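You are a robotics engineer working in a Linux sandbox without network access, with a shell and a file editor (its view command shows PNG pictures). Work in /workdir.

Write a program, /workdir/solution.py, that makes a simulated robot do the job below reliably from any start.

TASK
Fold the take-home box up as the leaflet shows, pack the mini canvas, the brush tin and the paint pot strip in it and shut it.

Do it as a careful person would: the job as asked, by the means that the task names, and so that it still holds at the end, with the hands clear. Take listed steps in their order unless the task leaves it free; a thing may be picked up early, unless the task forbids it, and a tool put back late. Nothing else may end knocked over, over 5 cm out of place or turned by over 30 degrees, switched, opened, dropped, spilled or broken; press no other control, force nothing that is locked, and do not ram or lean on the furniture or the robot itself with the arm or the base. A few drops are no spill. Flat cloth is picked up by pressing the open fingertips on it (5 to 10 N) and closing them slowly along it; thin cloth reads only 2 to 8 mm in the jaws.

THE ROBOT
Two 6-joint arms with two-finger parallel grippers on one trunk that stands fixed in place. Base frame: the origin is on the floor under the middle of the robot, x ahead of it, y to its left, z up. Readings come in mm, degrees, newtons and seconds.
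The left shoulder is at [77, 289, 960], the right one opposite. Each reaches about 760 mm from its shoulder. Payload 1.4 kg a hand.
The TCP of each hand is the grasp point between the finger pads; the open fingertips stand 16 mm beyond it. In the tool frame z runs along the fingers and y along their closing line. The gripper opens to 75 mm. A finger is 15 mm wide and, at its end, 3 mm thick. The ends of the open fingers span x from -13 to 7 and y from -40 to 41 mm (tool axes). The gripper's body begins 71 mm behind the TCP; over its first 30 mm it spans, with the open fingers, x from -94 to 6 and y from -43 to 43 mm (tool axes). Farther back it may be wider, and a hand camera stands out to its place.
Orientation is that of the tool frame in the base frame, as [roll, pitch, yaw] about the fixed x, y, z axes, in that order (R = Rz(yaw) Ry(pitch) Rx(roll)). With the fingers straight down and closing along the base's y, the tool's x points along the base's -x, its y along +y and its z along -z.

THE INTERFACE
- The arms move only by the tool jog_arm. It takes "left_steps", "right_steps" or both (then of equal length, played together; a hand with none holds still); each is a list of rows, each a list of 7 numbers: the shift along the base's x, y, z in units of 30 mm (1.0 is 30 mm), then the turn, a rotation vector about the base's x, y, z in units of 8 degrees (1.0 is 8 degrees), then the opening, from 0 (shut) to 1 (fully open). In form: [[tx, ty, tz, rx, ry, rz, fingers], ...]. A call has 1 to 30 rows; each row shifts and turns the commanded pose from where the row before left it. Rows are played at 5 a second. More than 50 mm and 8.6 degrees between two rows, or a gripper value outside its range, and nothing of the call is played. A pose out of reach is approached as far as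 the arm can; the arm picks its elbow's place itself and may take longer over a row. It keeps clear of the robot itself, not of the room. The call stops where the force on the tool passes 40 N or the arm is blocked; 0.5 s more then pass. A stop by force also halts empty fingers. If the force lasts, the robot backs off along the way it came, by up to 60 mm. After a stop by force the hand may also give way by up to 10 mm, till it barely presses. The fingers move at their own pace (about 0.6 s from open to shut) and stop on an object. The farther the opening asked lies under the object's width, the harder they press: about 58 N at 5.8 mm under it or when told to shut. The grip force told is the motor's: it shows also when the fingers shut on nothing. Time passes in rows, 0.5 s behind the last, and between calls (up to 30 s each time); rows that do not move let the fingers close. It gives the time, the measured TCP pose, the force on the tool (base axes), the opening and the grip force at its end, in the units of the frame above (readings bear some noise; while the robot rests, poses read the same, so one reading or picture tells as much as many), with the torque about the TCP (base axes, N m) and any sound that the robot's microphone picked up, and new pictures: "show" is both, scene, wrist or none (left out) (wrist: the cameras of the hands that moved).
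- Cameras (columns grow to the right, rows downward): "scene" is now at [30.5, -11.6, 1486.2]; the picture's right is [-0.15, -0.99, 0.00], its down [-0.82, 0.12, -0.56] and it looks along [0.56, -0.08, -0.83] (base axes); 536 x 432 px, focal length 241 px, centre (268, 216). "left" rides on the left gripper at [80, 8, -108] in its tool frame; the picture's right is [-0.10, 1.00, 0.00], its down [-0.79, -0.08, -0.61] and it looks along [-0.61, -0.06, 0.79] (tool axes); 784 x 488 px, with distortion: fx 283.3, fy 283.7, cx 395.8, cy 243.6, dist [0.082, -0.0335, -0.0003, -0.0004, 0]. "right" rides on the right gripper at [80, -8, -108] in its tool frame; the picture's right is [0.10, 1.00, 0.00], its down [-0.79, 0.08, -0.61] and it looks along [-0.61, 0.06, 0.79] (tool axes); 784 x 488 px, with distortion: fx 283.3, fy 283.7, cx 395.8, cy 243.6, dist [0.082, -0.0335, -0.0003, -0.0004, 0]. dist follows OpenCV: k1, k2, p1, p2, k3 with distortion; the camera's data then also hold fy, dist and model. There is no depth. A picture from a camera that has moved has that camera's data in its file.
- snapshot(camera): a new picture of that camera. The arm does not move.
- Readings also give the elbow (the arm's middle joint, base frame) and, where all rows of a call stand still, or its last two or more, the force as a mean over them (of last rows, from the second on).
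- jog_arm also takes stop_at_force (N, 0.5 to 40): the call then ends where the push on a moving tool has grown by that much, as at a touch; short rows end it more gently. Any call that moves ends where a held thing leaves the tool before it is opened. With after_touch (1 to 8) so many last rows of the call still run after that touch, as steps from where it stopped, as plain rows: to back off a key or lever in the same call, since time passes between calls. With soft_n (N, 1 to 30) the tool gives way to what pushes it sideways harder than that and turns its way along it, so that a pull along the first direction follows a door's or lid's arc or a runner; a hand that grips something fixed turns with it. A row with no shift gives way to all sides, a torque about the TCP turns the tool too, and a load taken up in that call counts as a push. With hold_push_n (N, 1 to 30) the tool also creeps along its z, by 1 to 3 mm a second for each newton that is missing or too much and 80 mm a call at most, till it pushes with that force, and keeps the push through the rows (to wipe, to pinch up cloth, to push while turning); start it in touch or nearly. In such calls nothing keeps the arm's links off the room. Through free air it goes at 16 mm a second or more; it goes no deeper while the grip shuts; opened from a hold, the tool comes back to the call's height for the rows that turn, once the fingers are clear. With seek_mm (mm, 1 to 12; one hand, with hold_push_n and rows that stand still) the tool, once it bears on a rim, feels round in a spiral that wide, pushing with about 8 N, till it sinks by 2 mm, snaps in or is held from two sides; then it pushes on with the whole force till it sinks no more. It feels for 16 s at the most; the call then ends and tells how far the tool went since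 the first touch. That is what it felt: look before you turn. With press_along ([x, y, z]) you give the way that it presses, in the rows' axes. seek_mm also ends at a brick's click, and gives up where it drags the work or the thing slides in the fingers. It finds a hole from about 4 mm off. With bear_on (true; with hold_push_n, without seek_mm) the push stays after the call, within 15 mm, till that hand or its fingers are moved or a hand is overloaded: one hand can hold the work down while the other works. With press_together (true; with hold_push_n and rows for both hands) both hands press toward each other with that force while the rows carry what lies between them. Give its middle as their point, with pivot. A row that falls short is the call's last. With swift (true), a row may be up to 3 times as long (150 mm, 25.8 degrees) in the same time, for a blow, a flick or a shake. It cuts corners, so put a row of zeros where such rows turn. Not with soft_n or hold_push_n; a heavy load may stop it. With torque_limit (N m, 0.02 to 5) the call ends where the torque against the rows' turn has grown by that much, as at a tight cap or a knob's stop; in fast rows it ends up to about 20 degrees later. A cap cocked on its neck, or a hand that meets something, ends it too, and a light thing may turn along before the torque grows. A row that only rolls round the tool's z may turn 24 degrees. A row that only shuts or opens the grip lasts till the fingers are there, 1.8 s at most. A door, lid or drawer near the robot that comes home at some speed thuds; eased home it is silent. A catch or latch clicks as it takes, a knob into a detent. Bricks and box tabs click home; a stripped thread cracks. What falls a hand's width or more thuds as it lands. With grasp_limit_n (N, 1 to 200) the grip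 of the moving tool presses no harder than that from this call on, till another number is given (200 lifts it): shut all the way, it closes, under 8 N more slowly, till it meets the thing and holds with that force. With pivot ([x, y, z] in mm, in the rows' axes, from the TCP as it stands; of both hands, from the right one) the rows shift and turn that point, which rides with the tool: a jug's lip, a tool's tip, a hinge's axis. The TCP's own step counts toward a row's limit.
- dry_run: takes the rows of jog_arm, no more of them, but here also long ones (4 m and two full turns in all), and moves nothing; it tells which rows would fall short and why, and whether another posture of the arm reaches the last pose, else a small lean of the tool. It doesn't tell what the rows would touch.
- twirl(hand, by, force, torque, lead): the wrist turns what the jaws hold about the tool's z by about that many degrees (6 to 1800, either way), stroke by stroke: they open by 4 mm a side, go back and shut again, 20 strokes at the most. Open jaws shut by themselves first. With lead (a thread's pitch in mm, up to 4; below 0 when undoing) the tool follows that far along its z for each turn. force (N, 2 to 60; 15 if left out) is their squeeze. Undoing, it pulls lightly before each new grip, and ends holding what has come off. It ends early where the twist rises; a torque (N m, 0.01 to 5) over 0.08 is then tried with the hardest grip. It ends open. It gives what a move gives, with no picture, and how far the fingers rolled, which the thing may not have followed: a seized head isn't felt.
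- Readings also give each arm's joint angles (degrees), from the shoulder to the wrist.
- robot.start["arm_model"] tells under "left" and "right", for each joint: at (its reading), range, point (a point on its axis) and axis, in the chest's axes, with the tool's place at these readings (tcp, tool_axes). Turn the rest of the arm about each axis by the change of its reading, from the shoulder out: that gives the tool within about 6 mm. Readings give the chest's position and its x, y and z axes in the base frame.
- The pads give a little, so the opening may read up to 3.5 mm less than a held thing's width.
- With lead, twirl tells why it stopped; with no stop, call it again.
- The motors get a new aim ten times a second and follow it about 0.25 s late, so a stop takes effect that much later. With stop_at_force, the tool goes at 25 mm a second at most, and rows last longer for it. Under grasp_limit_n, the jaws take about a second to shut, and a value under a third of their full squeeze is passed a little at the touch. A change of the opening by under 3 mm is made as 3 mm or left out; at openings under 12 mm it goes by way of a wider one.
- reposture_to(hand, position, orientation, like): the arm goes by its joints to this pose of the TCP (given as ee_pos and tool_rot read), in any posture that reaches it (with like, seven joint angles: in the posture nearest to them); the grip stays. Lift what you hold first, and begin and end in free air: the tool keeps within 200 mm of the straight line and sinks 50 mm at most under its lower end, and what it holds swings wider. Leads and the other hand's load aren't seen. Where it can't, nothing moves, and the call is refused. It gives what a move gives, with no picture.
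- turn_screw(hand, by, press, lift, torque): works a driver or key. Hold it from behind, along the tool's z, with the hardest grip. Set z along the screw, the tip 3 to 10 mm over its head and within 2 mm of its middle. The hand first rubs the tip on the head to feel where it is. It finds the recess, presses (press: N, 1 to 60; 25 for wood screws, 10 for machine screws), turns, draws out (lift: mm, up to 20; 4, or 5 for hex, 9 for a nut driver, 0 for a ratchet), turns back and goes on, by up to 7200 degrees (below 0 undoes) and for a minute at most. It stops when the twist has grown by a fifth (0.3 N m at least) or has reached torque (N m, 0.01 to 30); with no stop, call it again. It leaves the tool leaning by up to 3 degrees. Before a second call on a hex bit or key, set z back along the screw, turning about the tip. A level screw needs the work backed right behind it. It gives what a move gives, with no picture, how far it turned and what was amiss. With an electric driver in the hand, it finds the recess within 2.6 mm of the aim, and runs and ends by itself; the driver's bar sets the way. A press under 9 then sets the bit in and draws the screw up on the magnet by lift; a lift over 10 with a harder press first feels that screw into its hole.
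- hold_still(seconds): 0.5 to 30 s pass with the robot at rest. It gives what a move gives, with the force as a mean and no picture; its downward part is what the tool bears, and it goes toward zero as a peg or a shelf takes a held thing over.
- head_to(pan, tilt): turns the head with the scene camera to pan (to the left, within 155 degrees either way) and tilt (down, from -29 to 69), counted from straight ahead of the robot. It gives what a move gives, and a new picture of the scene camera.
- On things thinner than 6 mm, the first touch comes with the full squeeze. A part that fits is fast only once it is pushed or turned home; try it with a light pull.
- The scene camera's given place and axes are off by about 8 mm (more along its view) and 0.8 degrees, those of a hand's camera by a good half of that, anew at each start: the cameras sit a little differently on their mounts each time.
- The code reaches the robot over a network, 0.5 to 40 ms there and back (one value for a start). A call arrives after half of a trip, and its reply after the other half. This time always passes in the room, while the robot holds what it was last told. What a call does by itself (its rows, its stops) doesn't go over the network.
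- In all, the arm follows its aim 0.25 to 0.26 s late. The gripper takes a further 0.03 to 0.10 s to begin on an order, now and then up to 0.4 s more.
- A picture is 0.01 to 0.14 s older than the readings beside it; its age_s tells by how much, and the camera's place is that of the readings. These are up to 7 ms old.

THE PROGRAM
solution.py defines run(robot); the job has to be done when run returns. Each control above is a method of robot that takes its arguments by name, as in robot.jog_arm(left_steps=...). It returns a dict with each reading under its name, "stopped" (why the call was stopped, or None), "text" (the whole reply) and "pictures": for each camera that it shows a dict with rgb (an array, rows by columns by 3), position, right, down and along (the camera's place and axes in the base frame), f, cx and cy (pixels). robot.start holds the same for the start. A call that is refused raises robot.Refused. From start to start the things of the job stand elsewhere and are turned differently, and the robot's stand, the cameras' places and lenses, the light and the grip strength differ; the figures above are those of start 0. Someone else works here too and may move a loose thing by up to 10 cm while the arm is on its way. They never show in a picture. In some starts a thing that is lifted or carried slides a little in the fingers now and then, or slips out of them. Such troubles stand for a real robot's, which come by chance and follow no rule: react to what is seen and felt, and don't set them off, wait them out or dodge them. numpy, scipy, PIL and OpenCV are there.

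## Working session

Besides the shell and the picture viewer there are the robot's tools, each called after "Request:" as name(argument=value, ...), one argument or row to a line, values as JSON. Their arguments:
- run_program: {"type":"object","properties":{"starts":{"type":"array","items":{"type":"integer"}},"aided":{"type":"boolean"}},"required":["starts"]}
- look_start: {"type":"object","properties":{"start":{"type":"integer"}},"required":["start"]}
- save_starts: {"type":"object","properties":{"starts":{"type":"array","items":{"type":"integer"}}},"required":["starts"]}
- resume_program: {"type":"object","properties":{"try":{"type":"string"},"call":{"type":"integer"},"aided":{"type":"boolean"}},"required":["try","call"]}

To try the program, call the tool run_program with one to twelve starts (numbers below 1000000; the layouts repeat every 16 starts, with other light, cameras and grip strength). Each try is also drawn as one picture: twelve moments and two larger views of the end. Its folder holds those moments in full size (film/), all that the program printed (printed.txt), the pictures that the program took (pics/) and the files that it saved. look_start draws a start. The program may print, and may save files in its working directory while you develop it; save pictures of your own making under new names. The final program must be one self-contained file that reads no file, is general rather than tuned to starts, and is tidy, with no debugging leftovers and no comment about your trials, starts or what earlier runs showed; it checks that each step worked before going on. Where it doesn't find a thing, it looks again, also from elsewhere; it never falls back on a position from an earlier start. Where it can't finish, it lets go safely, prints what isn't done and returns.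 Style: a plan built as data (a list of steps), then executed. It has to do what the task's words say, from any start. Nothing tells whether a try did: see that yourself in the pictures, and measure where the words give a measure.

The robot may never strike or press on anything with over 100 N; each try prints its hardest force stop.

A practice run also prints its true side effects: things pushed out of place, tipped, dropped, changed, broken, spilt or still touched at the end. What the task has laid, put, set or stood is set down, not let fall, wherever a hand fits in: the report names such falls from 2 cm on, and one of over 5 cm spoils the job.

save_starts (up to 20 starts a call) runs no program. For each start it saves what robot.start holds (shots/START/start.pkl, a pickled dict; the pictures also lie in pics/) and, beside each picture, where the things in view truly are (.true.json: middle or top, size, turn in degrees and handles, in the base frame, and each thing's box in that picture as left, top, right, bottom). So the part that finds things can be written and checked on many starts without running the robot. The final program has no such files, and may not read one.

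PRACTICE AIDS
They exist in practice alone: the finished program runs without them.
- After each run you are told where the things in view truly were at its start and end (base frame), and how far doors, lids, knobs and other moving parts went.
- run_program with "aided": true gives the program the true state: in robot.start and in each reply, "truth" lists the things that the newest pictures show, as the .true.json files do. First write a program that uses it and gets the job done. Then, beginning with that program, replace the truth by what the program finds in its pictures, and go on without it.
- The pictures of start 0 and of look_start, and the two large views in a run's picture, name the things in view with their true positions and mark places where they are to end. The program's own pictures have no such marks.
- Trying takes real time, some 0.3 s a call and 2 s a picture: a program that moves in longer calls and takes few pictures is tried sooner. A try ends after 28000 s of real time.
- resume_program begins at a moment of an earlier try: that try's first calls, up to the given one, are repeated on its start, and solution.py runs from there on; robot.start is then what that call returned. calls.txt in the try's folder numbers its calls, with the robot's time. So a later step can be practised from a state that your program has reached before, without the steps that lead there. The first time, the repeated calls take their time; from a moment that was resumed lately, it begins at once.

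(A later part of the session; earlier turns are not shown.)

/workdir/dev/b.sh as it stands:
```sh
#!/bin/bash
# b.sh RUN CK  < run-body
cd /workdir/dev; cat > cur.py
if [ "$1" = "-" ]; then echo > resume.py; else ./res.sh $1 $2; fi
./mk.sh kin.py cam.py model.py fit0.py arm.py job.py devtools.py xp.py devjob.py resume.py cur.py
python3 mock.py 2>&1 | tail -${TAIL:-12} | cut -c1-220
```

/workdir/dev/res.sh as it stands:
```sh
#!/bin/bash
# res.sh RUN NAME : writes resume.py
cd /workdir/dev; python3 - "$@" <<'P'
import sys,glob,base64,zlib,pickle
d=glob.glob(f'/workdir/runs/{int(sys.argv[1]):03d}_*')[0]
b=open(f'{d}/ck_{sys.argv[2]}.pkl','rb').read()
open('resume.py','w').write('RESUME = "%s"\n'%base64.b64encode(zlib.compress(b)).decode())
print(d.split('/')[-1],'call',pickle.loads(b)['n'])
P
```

```bash
cd /workdir; ls; ls dev; wc -l dev/*.py; cat b.sh; ls runs | tail -5
```

```text
__pycache__
dev
lay.py
pics
runs
shots
solution.py
start0
arm.py
b.sh
base0.py
cal5.pkl
cam.py
cur.py
devjob.py
devtools.py
e1.py
e2.py
e3.py
e4.py
e5.py
e6.py
e7.py
fit0.py
job.py
kin.py
lg.py
load.py
mk.sh
mock.py
model.py
r1.py
r2.py
r3.py
r4.py
res.sh
resume.py
sheet.py
t1.py
t10.py
t11.py
t2.py
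t3.py
t4.py
t5.py
t6.py
t7.py
t8.py
t9.py
xp.py
  309 dev/arm.py
   85 dev/base0.py
   40 dev/cam.py
    4 dev/cur.py
   42 dev/devjob.py
   63 dev/devtools.py
   16 dev/e1.py
   29 dev/e2.py
   53 dev/e3.py
   26 dev/e4.py
   25 dev/e5.py
   31 dev/e6.py
   34 dev/e7.py
   99 dev/fit0.py
  246 dev/job.py
   70 dev/kin.py
    9 dev/lg.py
   26 dev/load.py
   60 dev/mock.py
   40 dev/model.py
   34 dev/r1.py
    7 dev/r2.py
   15 dev/r3.py
   14 dev/r4.py
    1 dev/resume.py
   24 dev/sheet.py
   16 dev/t1.py
    9 dev/t10.py
   12 dev/t11.py
   32 dev/t2.py
   12 dev/t3.py
   13 dev/t4.py
   18 dev/t5.py
   29 dev/t6.py
   31 dev/t7.py
   21 dev/t8.py
   37 dev/t9.py
   60 dev/xp.py
 1692 total
032_start3
033_start3
034_start3
035_start3
036_start3cat: b.sh: No such file or directory
```

```bash
cd /workdir; cat dev/job.py
```

```text
SAFE = 110.0
SHUT_FINGERS = np.array([(x, s * np.interp(d, [0, 20, 61], [2.6, 6, 24]), -d) for d in range(0, 62, 2) for x in (5, -5 - d) for s in (1, -1)])
CREASE_TORQUE = 420.0
# panel: (middle of its hinge, way out from the hinge, width)
FLAPS = {
    'sideN': ((86.4, 0), (1, 0), 53.3), 'sideF': ((-86.4, 0), (-1, 0), 53.3),
    'wingN': ((82.5, 240), (1, 0), 43.5), 'wingF': ((-82.5, 240), (-1, 0), 43.5),
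    'flap': ((0, 316), (0, 1), 45.0), 'inner': ((18, -148), (0, -1), 52.6),
}

def sin(deg):
    return np.sin(np.radians(deg))

def cos(deg):
    return np.cos(np.radians(deg))

def lean(deg, toward):
    """The fingers' direction when they are tilted from straight down so as to point that way."""
    return sin(deg) * unit([*toward, 0]) - cos(deg) * Z

class Job:
    def __init__(self, rig):
        self.rig = rig
        rig.job = self
        self.R, self.t = np.eye(3), np.zeros(3)
        self.angle = {name: 0.0 for name in PANELS}

    def pose(self, tip, R, opening=None, pushes=(), twist=(0, 0, 0)):
        """A waypoint from the place between the fingertips and the (point, force) pairs to exert, in the box's frame."""
        p = np.array(tip, float) - R @ TIP
        F = sum((np.array(f, float) for _, f in pushes), np.zeros(3))
        M = sum((np.cross(at - p, f) for at, f in pushes), np.array(twist, float))
        return self.t + self.R @ p, self.R @ R, opening, np.r_[self.R @ F, self.R @ M]

    def rise(self, *hands, height=SAFE):
        ways = {}
        for h in hands:
            arm = self.rig.arm[h]
            p, R = arm.true(arm.goal, 0 * arm.goal)
            if p[2] < TABLE + height + 10:
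                up = np.r_[p[:2], TABLE + height + 16]
                upright = from_rotvec(rotvec(tool(-Z, R[:, 0]) @ R.T)) @ R
                ways[h] = [(up, R if arm.slack([(up, R)]) > 1 else upright)]
        if ways:
            self.rig.move(ways)

    def park(self, *hands):
        self.rise(*hands)
        self.rig.swing({h: (np.array([280.0, 300 if h == 'left' else -300, 900]), rot(Y, -10) @ DOWN, 75) for h in hands})

    def approach(self, h, waypoint, opening=75, clear=70, gap=8):
        """Brings a hand to rest just over a waypoint."""
        p, R = waypoint[:2]
        here = self.rig.arm[h].true()
        if np.linalg.norm(here[0] - p) > 60 or np.linalg.norm(rotvec(R @ here[1].T)) > 35:
            clear += max(0, max((part @ R[2]).min() * -1 for part in hand_parts(opening)) - 16)
            self.rise(h, height=clear)
            self.rig.swing({h: (np.r_[p[:2], max(p[2] + gap, TABLE + clear + 16)], R, opening)})
        self.rig.go(h, p + gap * Z, R, opening, settle=1)

    def easiest(self, h, plan, choices):
        """The first of the choices whose waypoints the arm reaches with room to spare."""
        slacks = []
        for choice in choices:
            way = plan(choice)
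            slacks.append(self.rig.arm[h].slack(way[::max(1, len(way) // 4)] + way[-1:]))
            if slacks[-1] > 6:
                break
        print('   choice', np.argmax(slacks), round(max(slacks)))
        return choices[int(np.argmax(slacks))]

    def drag(self, h, at, to):
        self.look()
        R = self.R.T @ DOWN
        tip, shift = np.array([*at, CARD]), self.R.T @ [*(to - self.t[:2]), 0]
        self.approach(h, self.pose(tip, R))
        push = -10 * Z + 4.5 * unit(shift)
        self.rig.move({h: [self.pose(tip, R), self.pose(tip, R, None, [(tip, -10 * Z)])]}, speed=5)
        self.rig.move({h: [self.pose(tip, R, None, [(tip, push)]), self.pose(tip + shift, R, None, [(tip + shift, push)]), self.pose(tip + shift, R)]}, speed=12)
        self.t = self.t + self.R @ shift
        self.tell(h, 'dragged')
        self.rise(h, height=30)

    def roller(self, name, R0):
        """Waypoints for a hand with one fingertip on the card, d inside a crease, tilted about that tip."""
        hinge, out, _ = FLAPS[name]
        hinge, out = np.array([*hinge, 0.0]), np.array([*out, 0.0])
        axis = np.cross(out, Z)
        corner = 5 * abs(R0[2, 0])

        def at(d, tilt, gap, opening, press, twist=0.0, pull=0.0):
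            inner = hinge - d * out + (CARD + corner * cos(tilt) + 2.5 * max(sin(tilt), 0)) * Z
            Q = rot(axis, tilt)
            return self.pose(inner + Q @ out * gap / 2, Q @ R0, opening, [(inner, -press * Z - pull * out)], axis * twist)
        return at

    def pinch_plan(self, name, start, aim, tilt, R0):
        """Pinches a flat panel between its crease and its edge and tips it up."""
        at, w = self.roller(name, R0), FLAPS[name][2]
        def shut(gap, *rest):
            return at((gap - w) / 2 + 1.5, -2, gap, *rest)
        way = [shut(75, 75, 0), shut(75, 75, 8, -200)]
        way += [shut(g, g, 8, -200) for g in np.linspace(75, w + 4.5, int((70.5 - w) / 4) + 1)[1:]]
        way += [shut(w + 4.5, None, 27, -200)] + [shut(w + 1.5, g, 27, -200, 4) for g in (w + 0.7, w + 0.7, w - 2.6, w - 2.6)]
        way += [at(1, t, w + 1, w - 2.6, 27, 100 + 20 * t, 6) for t in (3, 8)]
        way += [at(1, t, w + 1, w - 6, np.interp(t, [15, 40], [27, 18]), min(480, 100 + 20 * t), np.interp(t, [15, 40], [6, 2])) for t in np.linspace(8, tilt, 9)]
        back = [at(1, tilt, w + 1, w + 6, 8), at(3, tilt * 0.7, w + 8, 75, 3), at(8, 10, 75, 75, 0)]
        return way, back, tilt

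    def roll_plan(self, name, start, aim, tilt, R0):
        """One fingertip holds the card down inside the crease while the other finger rolls the raised panel over."""
        at, w = self.roller(name, R0), FLAPS[name][2]
        d = min(w - 3, 70 - w * cos(start))
        height = min(w * sin(start), w * sin(62) - d * sin(tilt))

        def rolled(phi):
            turn = np.degrees(np.arcsin((height + d * sin(phi)) / w))
            return phi + turn, min(75, w * cos(turn) + d * cos(phi) + 1.4 * sin(turn))

        first = rolled(0)[1]
        way = [at(d, 0, 75, 75, 0), at(d, 0, 75, 75, 20)]
        way += [at(d, 0, g, g - 2, 20) for g in np.linspace(75, first, int((75 - first) / 3.2) + 2)[1:]]
        for phi in np.linspace(3, tilt, 14):
            angle, gap = rolled(phi)
            way += [at(d, phi, gap, gap - 1 - 2 * cos(angle - phi), np.interp(phi, [15, 40], [22, 18]), np.clip(100 + 20 * (angle - start), 0, CREASE_TORQUE), 2)]
        if angle - tilt > 52:
            limit = tilt + 90 + np.degrees(np.arcsin(max(0, d * cos(tilt) - 5) / w))
            angle = max(angle, min(aim, limit, 180 if d > 35 else tilt + 90))
            over = angle - tilt - 90
            last = d * cos(tilt) - w * sin(over) + 1.4 if over < 0 else (1.4 + d * sin(angle) + 3.3 * cos(angle)) / cos(over)
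            way += [at(d, tilt, g, g - 2, 22, CREASE_TORQUE) for g in np.linspace(gap, last, int((gap - last) / 3.2) + 1)[1:]]
            gap = last
        back = [at(d, tilt - (tilt - 10) * s, gap + (75 - gap) * s, gap + (75 - gap) * s, 10 - 7 * s, 200 - 200 * s) for s in np.linspace(0, 1, 8)[1:]]
        return way, back + [at(d, 5, 75, 75, 0)], angle

    def bend(self, name):
        return self.angle[name] + (self.angle['top'] if name == 'inner' else 0)

    def stroke(self, h, name, aim):
        arm, out, start = self.rig.arm[h], [*FLAPS[name][1], 0], self.bend(name)
        plan, leans = (self.pinch_plan, [0]) if start < 9 else (self.roll_plan, [0, 15, -15, 28, -28])
        for tilt in (48, 44, 40, 35, 30, 25)[int(start < 9):]:
            options = []
            for lean in leans:
                for side in (1, -1):
                    R0 = rot(out, lean) @ tool(-Z, side * np.cross(out, Z))
                    way, back, angle = plan(name, start, aim, tilt, R0)
                    options.append((min(arm.slack([way[0], way[-1]]), 8) - abs(lean) / 10, way, back, angle, lean, side))
            score, way, back, angle, lean, side = max(options, key=lambda o: o[0])
            if score > 1:
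                break
        print(f'stroke {name} from {start:.0f} to {angle:.0f} tilt {tilt} lean {lean} side {side} score {score:.0f}')
        self.approach(h, way[0])
        self.rig.move({h: way}, speed=6)
        self.tell(h, 'top')
        self.rig.robot.hold_still(seconds=4)
        self.rig.move({h: back}, speed=15)
        self.angle.update({'inner': 0.277 * angle, 'top': 0.277 * angle} if name == 'inner' else {name: 0.555 * angle})

    def crease(self, h, name, rest):
        for _ in range(5):
            self.look()
            if self.bend(name) > rest - 4:
                return
            self.stroke(h, name, rest / 0.555)

    def point(self, name, flat, **angles):
        """Where a point of the flat blank lies in the box's frame, and the outward normal of its panel."""
        R, t = frames({**self.angle, **angles})[name]
        return R @ flat + t, -R[:, 2]

    def hold(self, h, y, press=22):
        """Presses the base down with the shut fingers, leaning away from the other hand."""
        self.look()
        tip, toward = np.array([14, y, CARD + 1]), 1 if h == 'left' else -1
        R = self.easiest(h, lambda R: [self.pose(tip + z * Z, R) for z in (0, 90)], [rot(Y, k) @ tool(lean(22, (0, toward)), X) for k in (0, 10, 20, 30)])
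        self.approach(h, self.pose(tip, R), 0, clear=80)
        self.rig.move({h: [self.pose(tip, R), self.pose(tip, R, None, [(tip, -press * Z)])]}, speed=5)
        self.tell(h, 'hold')

    def release(self, h):
        arm = self.rig.arm[h]
        self.rig.move({h: [arm.true(arm.goal, 0 * arm.goal)]})
        self.park(h)

    def touch(self, name, flat, R, anchor=0.0, floor=9.0, **angles):
        """Where the shut fingertips are when the fingers just touch a panel's outer face, opposite a point of the flat blank."""
        Q, t = frames({**self.angle, **angles})[name]
        flat = np.array([*flat, 0.0]) + anchor * R[:, 2] @ Q
        local = flat + SHUT_FINGERS @ R.T @ Q
        return np.maximum(Q @ (flat - local[inside(PANELS[name][3], local), 2].max() * Z) + t, [-999, -999, floor])

    def tuck(self, h, name, rest):
        """Sweeps an ear inward with the shut fingers, far enough that it springs back to its place."""
        self.look()
        sx, sy, side = (1 if name[-1] == 'N' else -1), (1 if name[0] == 'b' else -1), 'side' + name[-1]

        def at(angle, first, last):
            s = np.clip((angle - 40) / 70, 0, 1)
            R = from_rotvec(s * rotvec(last @ first.T)) @ first
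            wall = np.interp(angle, [0, 15, 105, 135], [self.angle[side], 90, 90, self.angle[side] - 6])
            return self.pose(self.touch(name, [sx * (100 + 6 * s), sy * (135 - 5 * s)], R, **{name: angle, side: wall}), R, 0)

        start, aim = self.angle[name] - 14, 22 + (rest - 8) / 0.61
        leans = [lean(a, (sx * k, -sy)) for k in (0, 0.3, 0.6) for a in (35, 42)]
        first = self.easiest(h, lambda R: [at(a, R, R) for a in (start, 40)], [tool(z, X + (sx > 0) * (sy > 0) * 1.4 * Y) for z in leans])
        last = self.easiest(h, lambda R: [at(a, first, R) for a in (40, 75, 110, aim)], [tool(lean(30, (sx * k, -sy)), X + (sy > 0) * 1.4 * Y if sx > 0 else sy * Y) for k in (0.4, 0, 0.8)])
        self.approach(h, at(start, first, last), 0, clear=70, gap=10)
        self.rig.follow(h, [at(a, first, last) for a in [*np.linspace(start, aim, 12), aim, aim]], 7)
        self.tell(h, 'top')
        self.rig.robot.hold_still(seconds=3)
        self.rig.move({h: [at(a, last, last) for a in np.linspace(aim, rest - 16, 5)]}, speed=15)
        self.angle[name] = rest
        self.rise(h, height=70)

    def roll_front(self, h):
        self.look()
        rest = self.bend('inner')

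        def jaws(lower, tilt, gap):
            return self.pose(lower + gap / 2 * rot(X, tilt) @ Y, rot(X, tilt) @ upright, gap)

        def lift(front, out, tilt=58, gap=75):
            return jaws(np.maximum(self.point('front', [18, -91.6 - out, -1], front=front)[0], [-99, -999, 3.5]), tilt, gap)

        def span(front, curl):
            top = np.interp(curl, [50, 90, 120, 180], [0, 5, 10, 90])
            upper = self.point('inner', [18, -np.interp(curl, [60, 110], [183, 187]), -1], front=front, top=top, inner=curl - top)[0]
            lower = self.point('front', [18, -137, -1], front=front)[0]
            lower[2] = min(lower[2], upper[2])
            return lower, np.degrees(np.arctan2(*(upper - lower)[:0:-1])), np.linalg.norm(upper - lower)

        upright = self.easiest(h, lambda R: [self.pose([18, -88, 20], R)], [rot(Y, k) @ tool(-Z, X) for k in (0, 10, 20, 30)])
        self.approach(h, lift(0, 116), 75, gap=5)
        self.rig.follow(h, [lift(f, out) for f, out in ((0, 100), (0, 80), (0, 66), (0, 59), (4, 57), (9, 56), (15, 55), (24, 53), (34, 50), (45, 47))], 8, tries=1)
        self.rig.follow(h, [lift(f, 45) for f in (56, 67, 77, 84)], 8, tries=2)
        self.rig.picture('left'); self.tell(h, '85')
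        _, tilt, gap = span(84, rest - 12)
        self.rig.follow(h, [lift(84, 45, 58 + (tilt - 58) * min(1, 2 * s), 75 + (gap - 75) * s) for s in np.linspace(0, 1, 8)[1:]], 8, tries=1)
        self.rig.follow(h, [jaws(*span(85, c)) for c in np.linspace(rest - 5, 105, 8)], 14, speed=5, tries=2)
        self.rig.picture('left'); self.tell(h, 'flat')
        self.rig.follow(h, [jaws(*span(88, c)) for c in (112, 120, 128, 136, 144)], 16, tries=3)
        self.rig.picture('left'); self.tell(h, 'down')
        self.rig.follow(h, [jaws(*span(90, c)) for c in (152, 160, 168, 175, 180)], 16, tries=3)
        self.rig.picture('left'); self.tell(h, 'shut')
        self.angle.update(front=90, top=90, inner=90)
```

```bash
cd /workdir; cat dev/arm.py; cat dev/model.py
```

```text
VERBOSE = False
HANDS = ('left', 'right')
TIP = np.array([2.0, 0.0, 16.0])
LINK_MASSES = (1.24, 0.85, 0.46, 0.35, 0.7)
ERROR_SIZE = np.r_[[2.5] * 6, [0.2, 0.15, 0.6], [1.0] * 3, [6.0] * 3, [0.08] * 6, [0.5] * 3]
ERROR_MEAN = np.r_[[0.0] * 6, [0.05, 0.0, 0.5], 0, 0, 0, 0, 0, 0, [0.2, 0.1, 0.05, 0.0, 0.1, 0.06], 0, 0, 0]

JOINT_STIFFNESS = np.radians([80e3, 80e3, 80e3, 10e3, 10e3, 10e3])

LINK_FLEX = np.array([0.04, 0.04, 0.04, 0.4, 0.4, 0.4])
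MOST_LEAD = 100.0

class Arm:
    load = np.zeros(6)

    def __init__(self, start, name):
        self.name = name
        self.kin = Kin(start, name)
        self.read(start)
        cam = Cam(start['pictures'][name])
        p, R = np.array(start[name + '_ee_pos']), rpy(start[name + '_tool_rot'])
        self.mount_R, self.mount_t = R.T @ cam.R, R.T @ (cam.t - p)
        self.cmd = (p, R)
        self.goal = self.q.copy()
        self.side = np.zeros(6)
        self.up = np.array([0.42, 0.9, 0.75, 0.9, 0.8, 0.7])
        self.down = -np.array([0.42, 1.1, 1.2, 0.9, 0.8, 0.7])
        self.q_cmd = self.q.copy()
        self.opening = 75.0
        self.error = ERROR_MEAN.copy()
        self.fix = np.zeros(6)
        self.seen = []

    def read(self, reply):
        self.q = self.kin.ik(np.array(reply[self.name + '_ee_pos']), rpy(reply[self.name + '_tool_rot']), np.array(reply[self.name + '_joint angles'])[USED], clip=False)[0]
        self.gap = reply[self.name + '_finger_gap']
        self.force = np.array(reply[self.name + '_force'])

    def gravity(self, q):
        p, R, pts, axs = self.kin.chain(q)
        at = [(pts[1] + pts[2]) / 2, (pts[2] + pts[3]) / 2, (pts[3] + pts[4]) / 2, pts[5], p + R @ [-35, 0, -85]]
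        moment = [sum(m * (c - pts[j]) for m, c in zip(LINK_MASSES[j - 1:], at[j - 1:])) for j in (1, 2, 3)]
        return np.array([0, *(np.cross(m, -0.00981 * Z) @ a for m, a in zip(moment, axs[1:4])), 0, 0])

    def yielding(self, q, wrench):
        """How far the joints' aims must lead for the hand to push with this force (N) and torque (N mm)."""
        return self.torque(q, wrench) / JOINT_STIFFNESS + self.flex(q, wrench)

    def bearable(self, q, wrench):
        """The wrench, scaled down so that the aim doesn't lead so far that the arm counts as blocked."""
        lead = self.kin.jac(q) @ self.yielding(q, wrench)
        return wrench / max(1, np.linalg.norm(lead[:3]) / MOST_LEAD, np.linalg.norm(lead[3:]) / 21)

    def torque(self, q, wrench):
        return self.kin.jac(q).T @ (wrench * np.r_[[180 / np.pi] * 3, 1, 1, 1])

    def flex(self, q, wrench):
        return self.torque(q, wrench) * LINK_FLEX / 1000

    def drag(self, q):
        return np.array([1, 0.4 + 0.125 * abs(self.gravity(q)[1]), 1, 1, 1, 1])

    def joint_error(self, load, side, e):
        return e[:6] + np.r_[0, e[6:9], 0, 0] * load - e[15:21] * side

    def true(self, q=None, side=None, e=None, load=None, fixed=True):
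        q = self.q - self.flex(self.q, self.load) if q is None else q
        e = self.error if e is None else e
        p, R = self.kin.fk(q + self.joint_error(self.gravity(q) if load is None else load, self.side if side is None else side, e))
        Q, base = from_rotvec(e[9:12]), self.kin.point[0]
        p, R = Q @ (p - base) + base + e[12:15], Q @ R
        return (p + self.fix[3:], from_rotvec(self.fix[:3]) @ R) if fixed else (p, R)

    def tip(self):
        p, R = self.true()
        return p + R @ TIP

    def solve(self, p, R, q0=None, side=None):
        q0 = self.goal if q0 is None else q0
        e = self.error
        Q, base = from_rotvec(e[9:12]), self.kin.point[0]
        off = self.joint_error(self.gravity(q0), 0 * q0 if side is None else side, e)
        q, miss = self.kin.ik(Q.T @ (p - self.fix[3:] - e[12:15] - base) + base, Q.T @ from_rotvec(-self.fix[:3]) @ R, q0 + off, clip=False)
        return q - self.joint_error(self.gravity(q - off), 0 * q0 if side is None else side, e), miss

    def reach(self, p, R):
        """Joint angles for a pose, found afresh, or None."""
        toward = p - self.kin.point[0]
        q = np.array([np.degrees(np.arctan2(toward[1], toward[0])), 25, 80, 70, 90, 0.0])
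        q[5] = rotvec(self.kin.fk(q)[1].T @ R)[2]
        q, miss = self.solve(p, R, q)
        q = (q + 180) % 360 - 180
        return q if miss < 1 else None

    def slack(self, way):
        """The least room that the joints keep to their limits along these poses."""
        q, least = self.reach(*way[0][:2]), 90
        for p, R, *_ in way:
            if q is None:
                return -90
            q, miss = self.solve(p, R, q)
            least = min(least, self.margin(q) if miss < 1 else -90)
        return least

    def margin(self, q):
        return np.min(np.minimum(q - self.kin.range[:, 0], self.kin.range[:, 1] - q) - [0, 0, 8, 0, 0, 0])

    def camera(self, pic):
        cam = Cam(pic)
        p, R = self.true()
        cam.R, cam.t = R @ from_rotvec(self.error[21:]) @ self.mount_R, p + R @ self.mount_t
        cam.mask = hand_mask(cam, p, R, self.gap)
        return cam

    def learn(self, cam, cov):
        p, R = self.true()
        self.seen.append((self.q.copy(), self.side.copy(), self.gravity(self.q), cam.R.copy(), cam.t.copy(), cov))
        self.refit()

    def miss(self, obs, e):
        q, side, load, Rc, tc, cov = obs
        p, R = self.true(q, side, e, load, fixed=False)
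        Q = Rc @ (R @ from_rotvec(e[21:]) @ self.mount_R).T
        return np.r_[rotvec(Q), tc - p - Q @ R @ self.mount_t]

    def refit(self):
        obs = self.seen[-14:]
        white = [np.linalg.inv(np.linalg.cholesky(2 * o[5] + np.diag([0.25] * 3 + [1.0] * 3) ** 2)) for o in obs]
        def res(e):
            return np.concatenate([w @ self.miss(o, e) for o, w in zip(obs, white)] + [(e - ERROR_MEAN) / ERROR_SIZE])
        e = self.error
        for _ in range(2):
            r = res(e)
            J = np.stack([(res(e + 0.01 * d) - r) / 0.01 for d in np.eye(len(e))], 1)
            w = np.r_[1 / np.sqrt(1 + (r[:-len(e)] / 2) ** 2), np.ones(len(e))]
            e = e - np.linalg.solve(J.T @ (J * w[:, None]), J.T @ (w * r))
        self.error = e

FINGER_PARTS = [
    [(7, 0, 16), (7, 1.6, 16), (-3, 0, 16), (-3, 1.6, 16), (7, 0, -4), (7, 5, -4), (-23, 0, -4), (-23, 5, -4)],
    [(7, 0, -4), (7, 5, -4), (-23, 0, -4), (-23, 5, -4), (7, 0, -45), (7, 23, -45), (-64, 0, -45), (-64, 23, -45)],
    [(7, 0, -45), (7, 24, -45), (-64, 0, -45), (-64, 24, -45), (7, 0, -66), (7, 27, -66), (-80, 0, -66), (-80, 27, -66)],
    [(8, -40, -60), (8, 27, -60), (-80, -40, -60), (-80, 27, -60), (8, -40, -72), (8, 27, -72), (-80, -40, -72), (-80, 27, -72)],
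]
BODY_PART = [(x, y, z) for x in (8, -94) for y in (-45, 45) for z in (-70, -150)]

def hand_parts(gap):
    parts = [(np.array(part, float) + [0, gap / 2, 0]) * [1, s, 1] for part in FINGER_PARTS for s in (1, -1)]
    return parts + [np.array(BODY_PART, float)]

def hand_mask(cam, p, R, gap, grow=4):
    mask = np.zeros(cam.rgb.shape[:2], np.uint8)
    for part in hand_parts(gap):
        uv = cam.project(part @ R.T + p)
        cv2.fillConvexPoly(mask, cv2.convexHull(np.clip(uv, -3000, 3000).astype(np.int32)), 1)
    return cv2.dilate(mask, np.ones((2 * grow + 1,) * 2, np.uint8))

def between(a, b, s):
    return a[0] + s * (b[0] - a[0]), from_rotvec(s * rotvec(b[1] @ a[1].T)) @ a[1]

class Rig:
    def __init__(self, robot):
        self.robot = robot
        self.reply = robot.start
        self.arm = {h: Arm(robot.start, h) for h in HANDS}

    def take(self, reply):
        self.reply = reply
        for arm in self.arm.values():
            arm.read(reply)

    def joint_path(self, arm, way, speed):
        """way: list of (p, R[, opening[, wrench]]); gives joint goals, openings and wrenches, one for each row."""
        pose, q, opening, load, out = arm.true(arm.goal, 0 * arm.goal), arm.goal, arm.opening, arm.load, []
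        for p, R, *rest in way:
            new = rest[0] if rest and rest[0] is not None else opening
            wrench = rest[1] if len(rest) > 1 else np.zeros(6)
            n = int(np.ceil(max(0.1, np.linalg.norm(p - pose[0]) / speed, np.linalg.norm(rotvec(R @ pose[1].T)) / min(6.0, 2 + speed / 5), np.linalg.norm(wrench[:3] - load[:3]) / 6)))
            for i in range(1, n + 1):
                q, miss = arm.solve(*between(pose, (p, R), i / n), q)
                if miss > 1 or arm.margin(q) < 0.5:
                    raise Trouble(f'the {arm.name} hand cannot reach {np.round(p)} {np.round(q)}')
                push = load + (wrench - load) * i / n
                out.append((q, new, arm.bearable(q, push)))
            pose, opening, load = (p, R), new, wrench
        return out

    def play(self, paths, show=None, from_reading=False, **options):
        n = max(len(path) for path in paths.values())
        rows = {h: [] for h in paths}
        for i in range(n):
            steps = {}
            for h, path in paths.items():
                arm = self.arm[h]
                q, arm.opening, arm.load = path[min(i, len(path) - 1)]
                arm.side = np.clip(arm.side + (q - arm.goal) / 0.05, -1, 1)
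                if from_reading:
                    off = q + arm.flex(q, arm.load) - arm.q + arm.error[15:21] * arm.side
                    arm.side = np.where(np.abs(off) > 0.15, np.sign(off), arm.side)
                arm.goal = q
                lead = np.where(arm.side > 0, arm.up, -arm.down) * arm.side * arm.drag(q) + arm.error[15:21] * arm.side
                arm.q_cmd = np.clip(q + lead + arm.yielding(q, arm.load), arm.kin.range[:, 0] + 0.4, arm.kin.range[:, 1] - 0.4)
                p, R = arm.kin.fk(arm.q_cmd)
                steps[h] = np.r_[(p - arm.cmd[0]) / 30, rotvec(R @ arm.cmd[1].T) / 8]
                arm.cmd = (p, R)
            k = int(np.ceil(max(0.1, *(max(np.linalg.norm(s[:3]) / 1.6, np.linalg.norm(s[3:]) / 1.05) for s in steps.values()))))
            for h, s in steps.items():
                rows[h] += [[*map(float, s / k), float(np.clip(self.arm[h].opening / 75, 0, 1))]] * k
        n = len(rows[h])
        for i in range(0, n, 30):
            args = {h + '_steps': r[i:i + 30] for h, r in rows.items()}
            if show and i + 30 >= n:
                args['show'] = show
            self.take(self.robot.jog_arm(**args, **options))
            if self.reply['stopped'] or 'out of reach' in self.reply['text']:
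                for h in paths:
                    self.resync(self.arm[h])
                return False
        return True

    def resync(self, arm):
        arm.goal, arm.q_cmd, arm.side = arm.q.copy(), arm.q.copy(), np.zeros(6)
        arm.cmd = arm.kin.fk(arm.q)

    def move(self, ways, speed=30, settle=0, **options):
        paths = {h: self.joint_path(self.arm[h], way, speed) for h, way in ways.items()}
        n = max(len(path) for path in paths.values()) + (4 if settle else 0)
        ok = self.play({h: path + path[-1:] * (n - len(path)) for h, path in paths.items()}, **options)
        for _ in range(settle if ok else 0):
            if not self.settle(list(ways)):
                break
        return ok

    def follow(self, h, way, most, speed=8, within=3.0, tries=4):
        """Follows waypoints against an unknown load, pushing the harder the more the hand lags; gives the last lag."""
        arm = self.arm[h]
        force = arm.load[:3]
        for p, R, opening, *_ in way:
            lever = np.vstack([np.eye(3), np.cross(R @ TIP, np.eye(3)).T])
            for n in range(tries):
                path = self.joint_path(arm, [(p, R, opening, lever @ force)], speed)
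                self.play({h: path + path[-1:]}, from_reading=True)
                lag = p + R @ TIP - arm.tip()
                give = np.stack([(arm.kin.jac(arm.goal) @ arm.yielding(arm.goal, w))[:3] for w in lever.T], 1)
                force = force + 0.7 * np.linalg.solve(give + 0.3 * np.eye(3), lag)
                force = force / max(1, np.linalg.norm(force) / most)
                if np.linalg.norm(lag) < within:
                    break
            if VERBOSE: self.job.tell(h, f'{n} f={np.round(self.job.R.T @ force)}')
        return lag

    def swing(self, goals):
        """Moves hands through free air by their joints; goals: hand -> (p, R, opening)."""
        paths = {}
        for h, (p, R, opening, *_) in goals.items():
            arm = self.arm[h]
            q = arm.reach(p, R)
            if q is None or arm.margin(q) < 0.5:
                raise Trouble(f'the {h} hand cannot reach {np.round(p)} {q}')
            (p0, R0), (p1, R1) = arm.kin.fk(arm.goal), arm.kin.fk(q)
            n = int(np.ceil(max(1, np.linalg.norm(p1 - p0) / 36, np.abs(q - arm.goal).max() / 7, np.linalg.norm(rotvec(R1 @ R0.T)) / 7)))
            paths[h] = [(arm.goal + (q - arm.goal) * i / n, opening, np.zeros(6)) for i in range(1, n + 1)]
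        return self.play(paths)

    def go(self, h, p, R, *opening, **options):
        return self.move({h: [(np.array(p, float), R, *opening)]}, **options)

    def settle(self, hands, within=1.2):
        paths = {}
        for h in hands:
            arm = self.arm[h]
            lead = (arm.q_cmd - arm.q) / arm.drag(arm.q)
            arm.up += 0.7 * np.where(arm.side > 0.99, np.clip(lead, 0.2, 2.2) - arm.up, 0)
            arm.down += 0.7 * np.where(arm.side < -0.99, np.clip(lead, -2.2, -0.2) - arm.down, 0)
            want, have = arm.true(arm.goal, 0 * arm.goal), arm.true()
            if np.linalg.norm(want[0] - have[0]) > within:
                off = arm.goal - (arm.q - arm.error[15:21] * arm.side)
                arm.side = np.where(np.abs(off) > 0.12, np.sign(off), arm.side)
                paths[h] = [(arm.goal, arm.opening, arm.load)] * 4
        return bool(paths) and self.play(paths)

    def picture(self, name):
        pic = self.robot.snapshot(camera=name)['pictures'][name]
        return self.arm[name].camera(pic) if name in HANDS else Cam(pic)

def tool(along, camera_side):
    z = unit(along)
    x = unit(np.array(camera_side, float) - z * (z @ camera_side))
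    return np.c_[x, np.cross(z, x), z]

class Trouble(Exception):
    pass

def find_tips(cam, p, R, gap):
    out = []
    for s in (1, -1):
        u = cam.project(p + R @ [7, s * (gap / 2 + 1), 16])
        x0, y0 = int(u[0]) - 30, int(u[1]) - 35
        w = cv2.resize(cam.rgb[y0:y0 + 80, x0:x0 + 60, 0].astype(np.float32), None, fx=4, fy=4, interpolation=cv2.INTER_CUBIC)
        _, label = cv2.connectedComponents((w < (np.percentile(w, 3) + np.percentile(w, 70)) / 2).astype(np.uint8))
        if not label[-1].any():
            return None
        ys, xs = np.nonzero(label == np.bincount(label[-1][label[-1] > 0]).argmax())
        top = ys.min()
        out.append([x0 + (xs[(ys >= top + 2) & (ys < top + 6)].mean() + 0.5) / 4 - 0.5, y0 + top / 4 - 0.5])
    r = cam.ray(np.array(out)) @ R
    A, span = np.c_[r[0], -r[1]], np.array([0, gap + 2.0, 0])
    k = np.linalg.lstsq(A, span, rcond=None)[0]
    return np.array([7, 0, 16]) - (r[0] * k[0] + r[1] * k[1]) / 2 if np.linalg.norm(A @ k - span) < 3 else None
TABLE = 730.0
CARD = 2.8

def mirrored(half):
    return half + [(-x, y) for x, y in half[::-1]]

def make_panels():
    """name: (parent, hinge point, hinge axis, outline in the flat blank)."""
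    p = {
        'base': (None, (0, 0), (0, 0), mirrored([(86.4, -91.6), (86.4, 91.6)])),
        'front': ('base', (0, -91.6), (-1, 0), mirrored([(87.4, -144.6), (87.4, -91.6)])),
        'top': ('front', (0, -144.6), (-1, 0), mirrored([(83.3, -151.4), (83.3, -144.6)])),
        'inner': ('top', (0, -151.4), (-1, 0), mirrored([(30.8, -200.6), (31.5, -203.4), (63.8, -203.4), (64.5, -200.6), (81, -200.6), (83.3, -151.4)])),
        'back': ('base', (0, 91.6), (1, 0), mirrored([(87, 91.6), (87, 144.4)])),
        'lid': ('back', (0, 144.4), (1, 0), mirrored([(82.5, 144.4), (82.5, 316)])),
        'flap': ('lid', (0, 316), (1, 0), mirrored([(76.5, 316), (66, 361)])),
    }
    for n, s in (('N', 1), ('F', -1)):
        def half(points):
            return [(s * x, y) for x, y in points][::s]
        p['side' + n] = ('base', (s * 86.4, 0), (0, -s), half([(86.4, -88), (139.7, -88), (139.7, 88), (86.4, 88)]))
        p['fear' + n] = ('side' + n, (0, -88.2), (-1, 0), half([(89, -147.2), (128.5, -147.2), (138, -126.5), (138, -88), (89, -88)]))
        p['bear' + n] = ('side' + n, (0, 88.2), (1, 0), half([(89, 88), (138, 88), (138, 126), (128.5, 146.5), (89, 146.5)]))
        p['wing' + n] = ('lid', (s * 82.5, 0), (0, -s), half([(82.5, 147.5), (99.5, 155.5), (113, 172), (126, 197), (126, 287), (82.5, 309)]))
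    return p

PANELS = make_panels()

def frames(angles):
    """Where each panel's flat coordinates lie in the box's frame: name -> (R, t)."""
    out = {}
    for name, (parent, point, axis, _) in PANELS.items():
        if parent is None:
            out[name] = (np.eye(3), np.zeros(3))
            continue
        R, t = out[parent]
        Q = rot([*axis, 0], angles.get(name, 0.0))
        h = np.array([*point, CARD / 2])
        out[name] = (R @ Q, R @ (h - Q @ h) + t)
    return out
```

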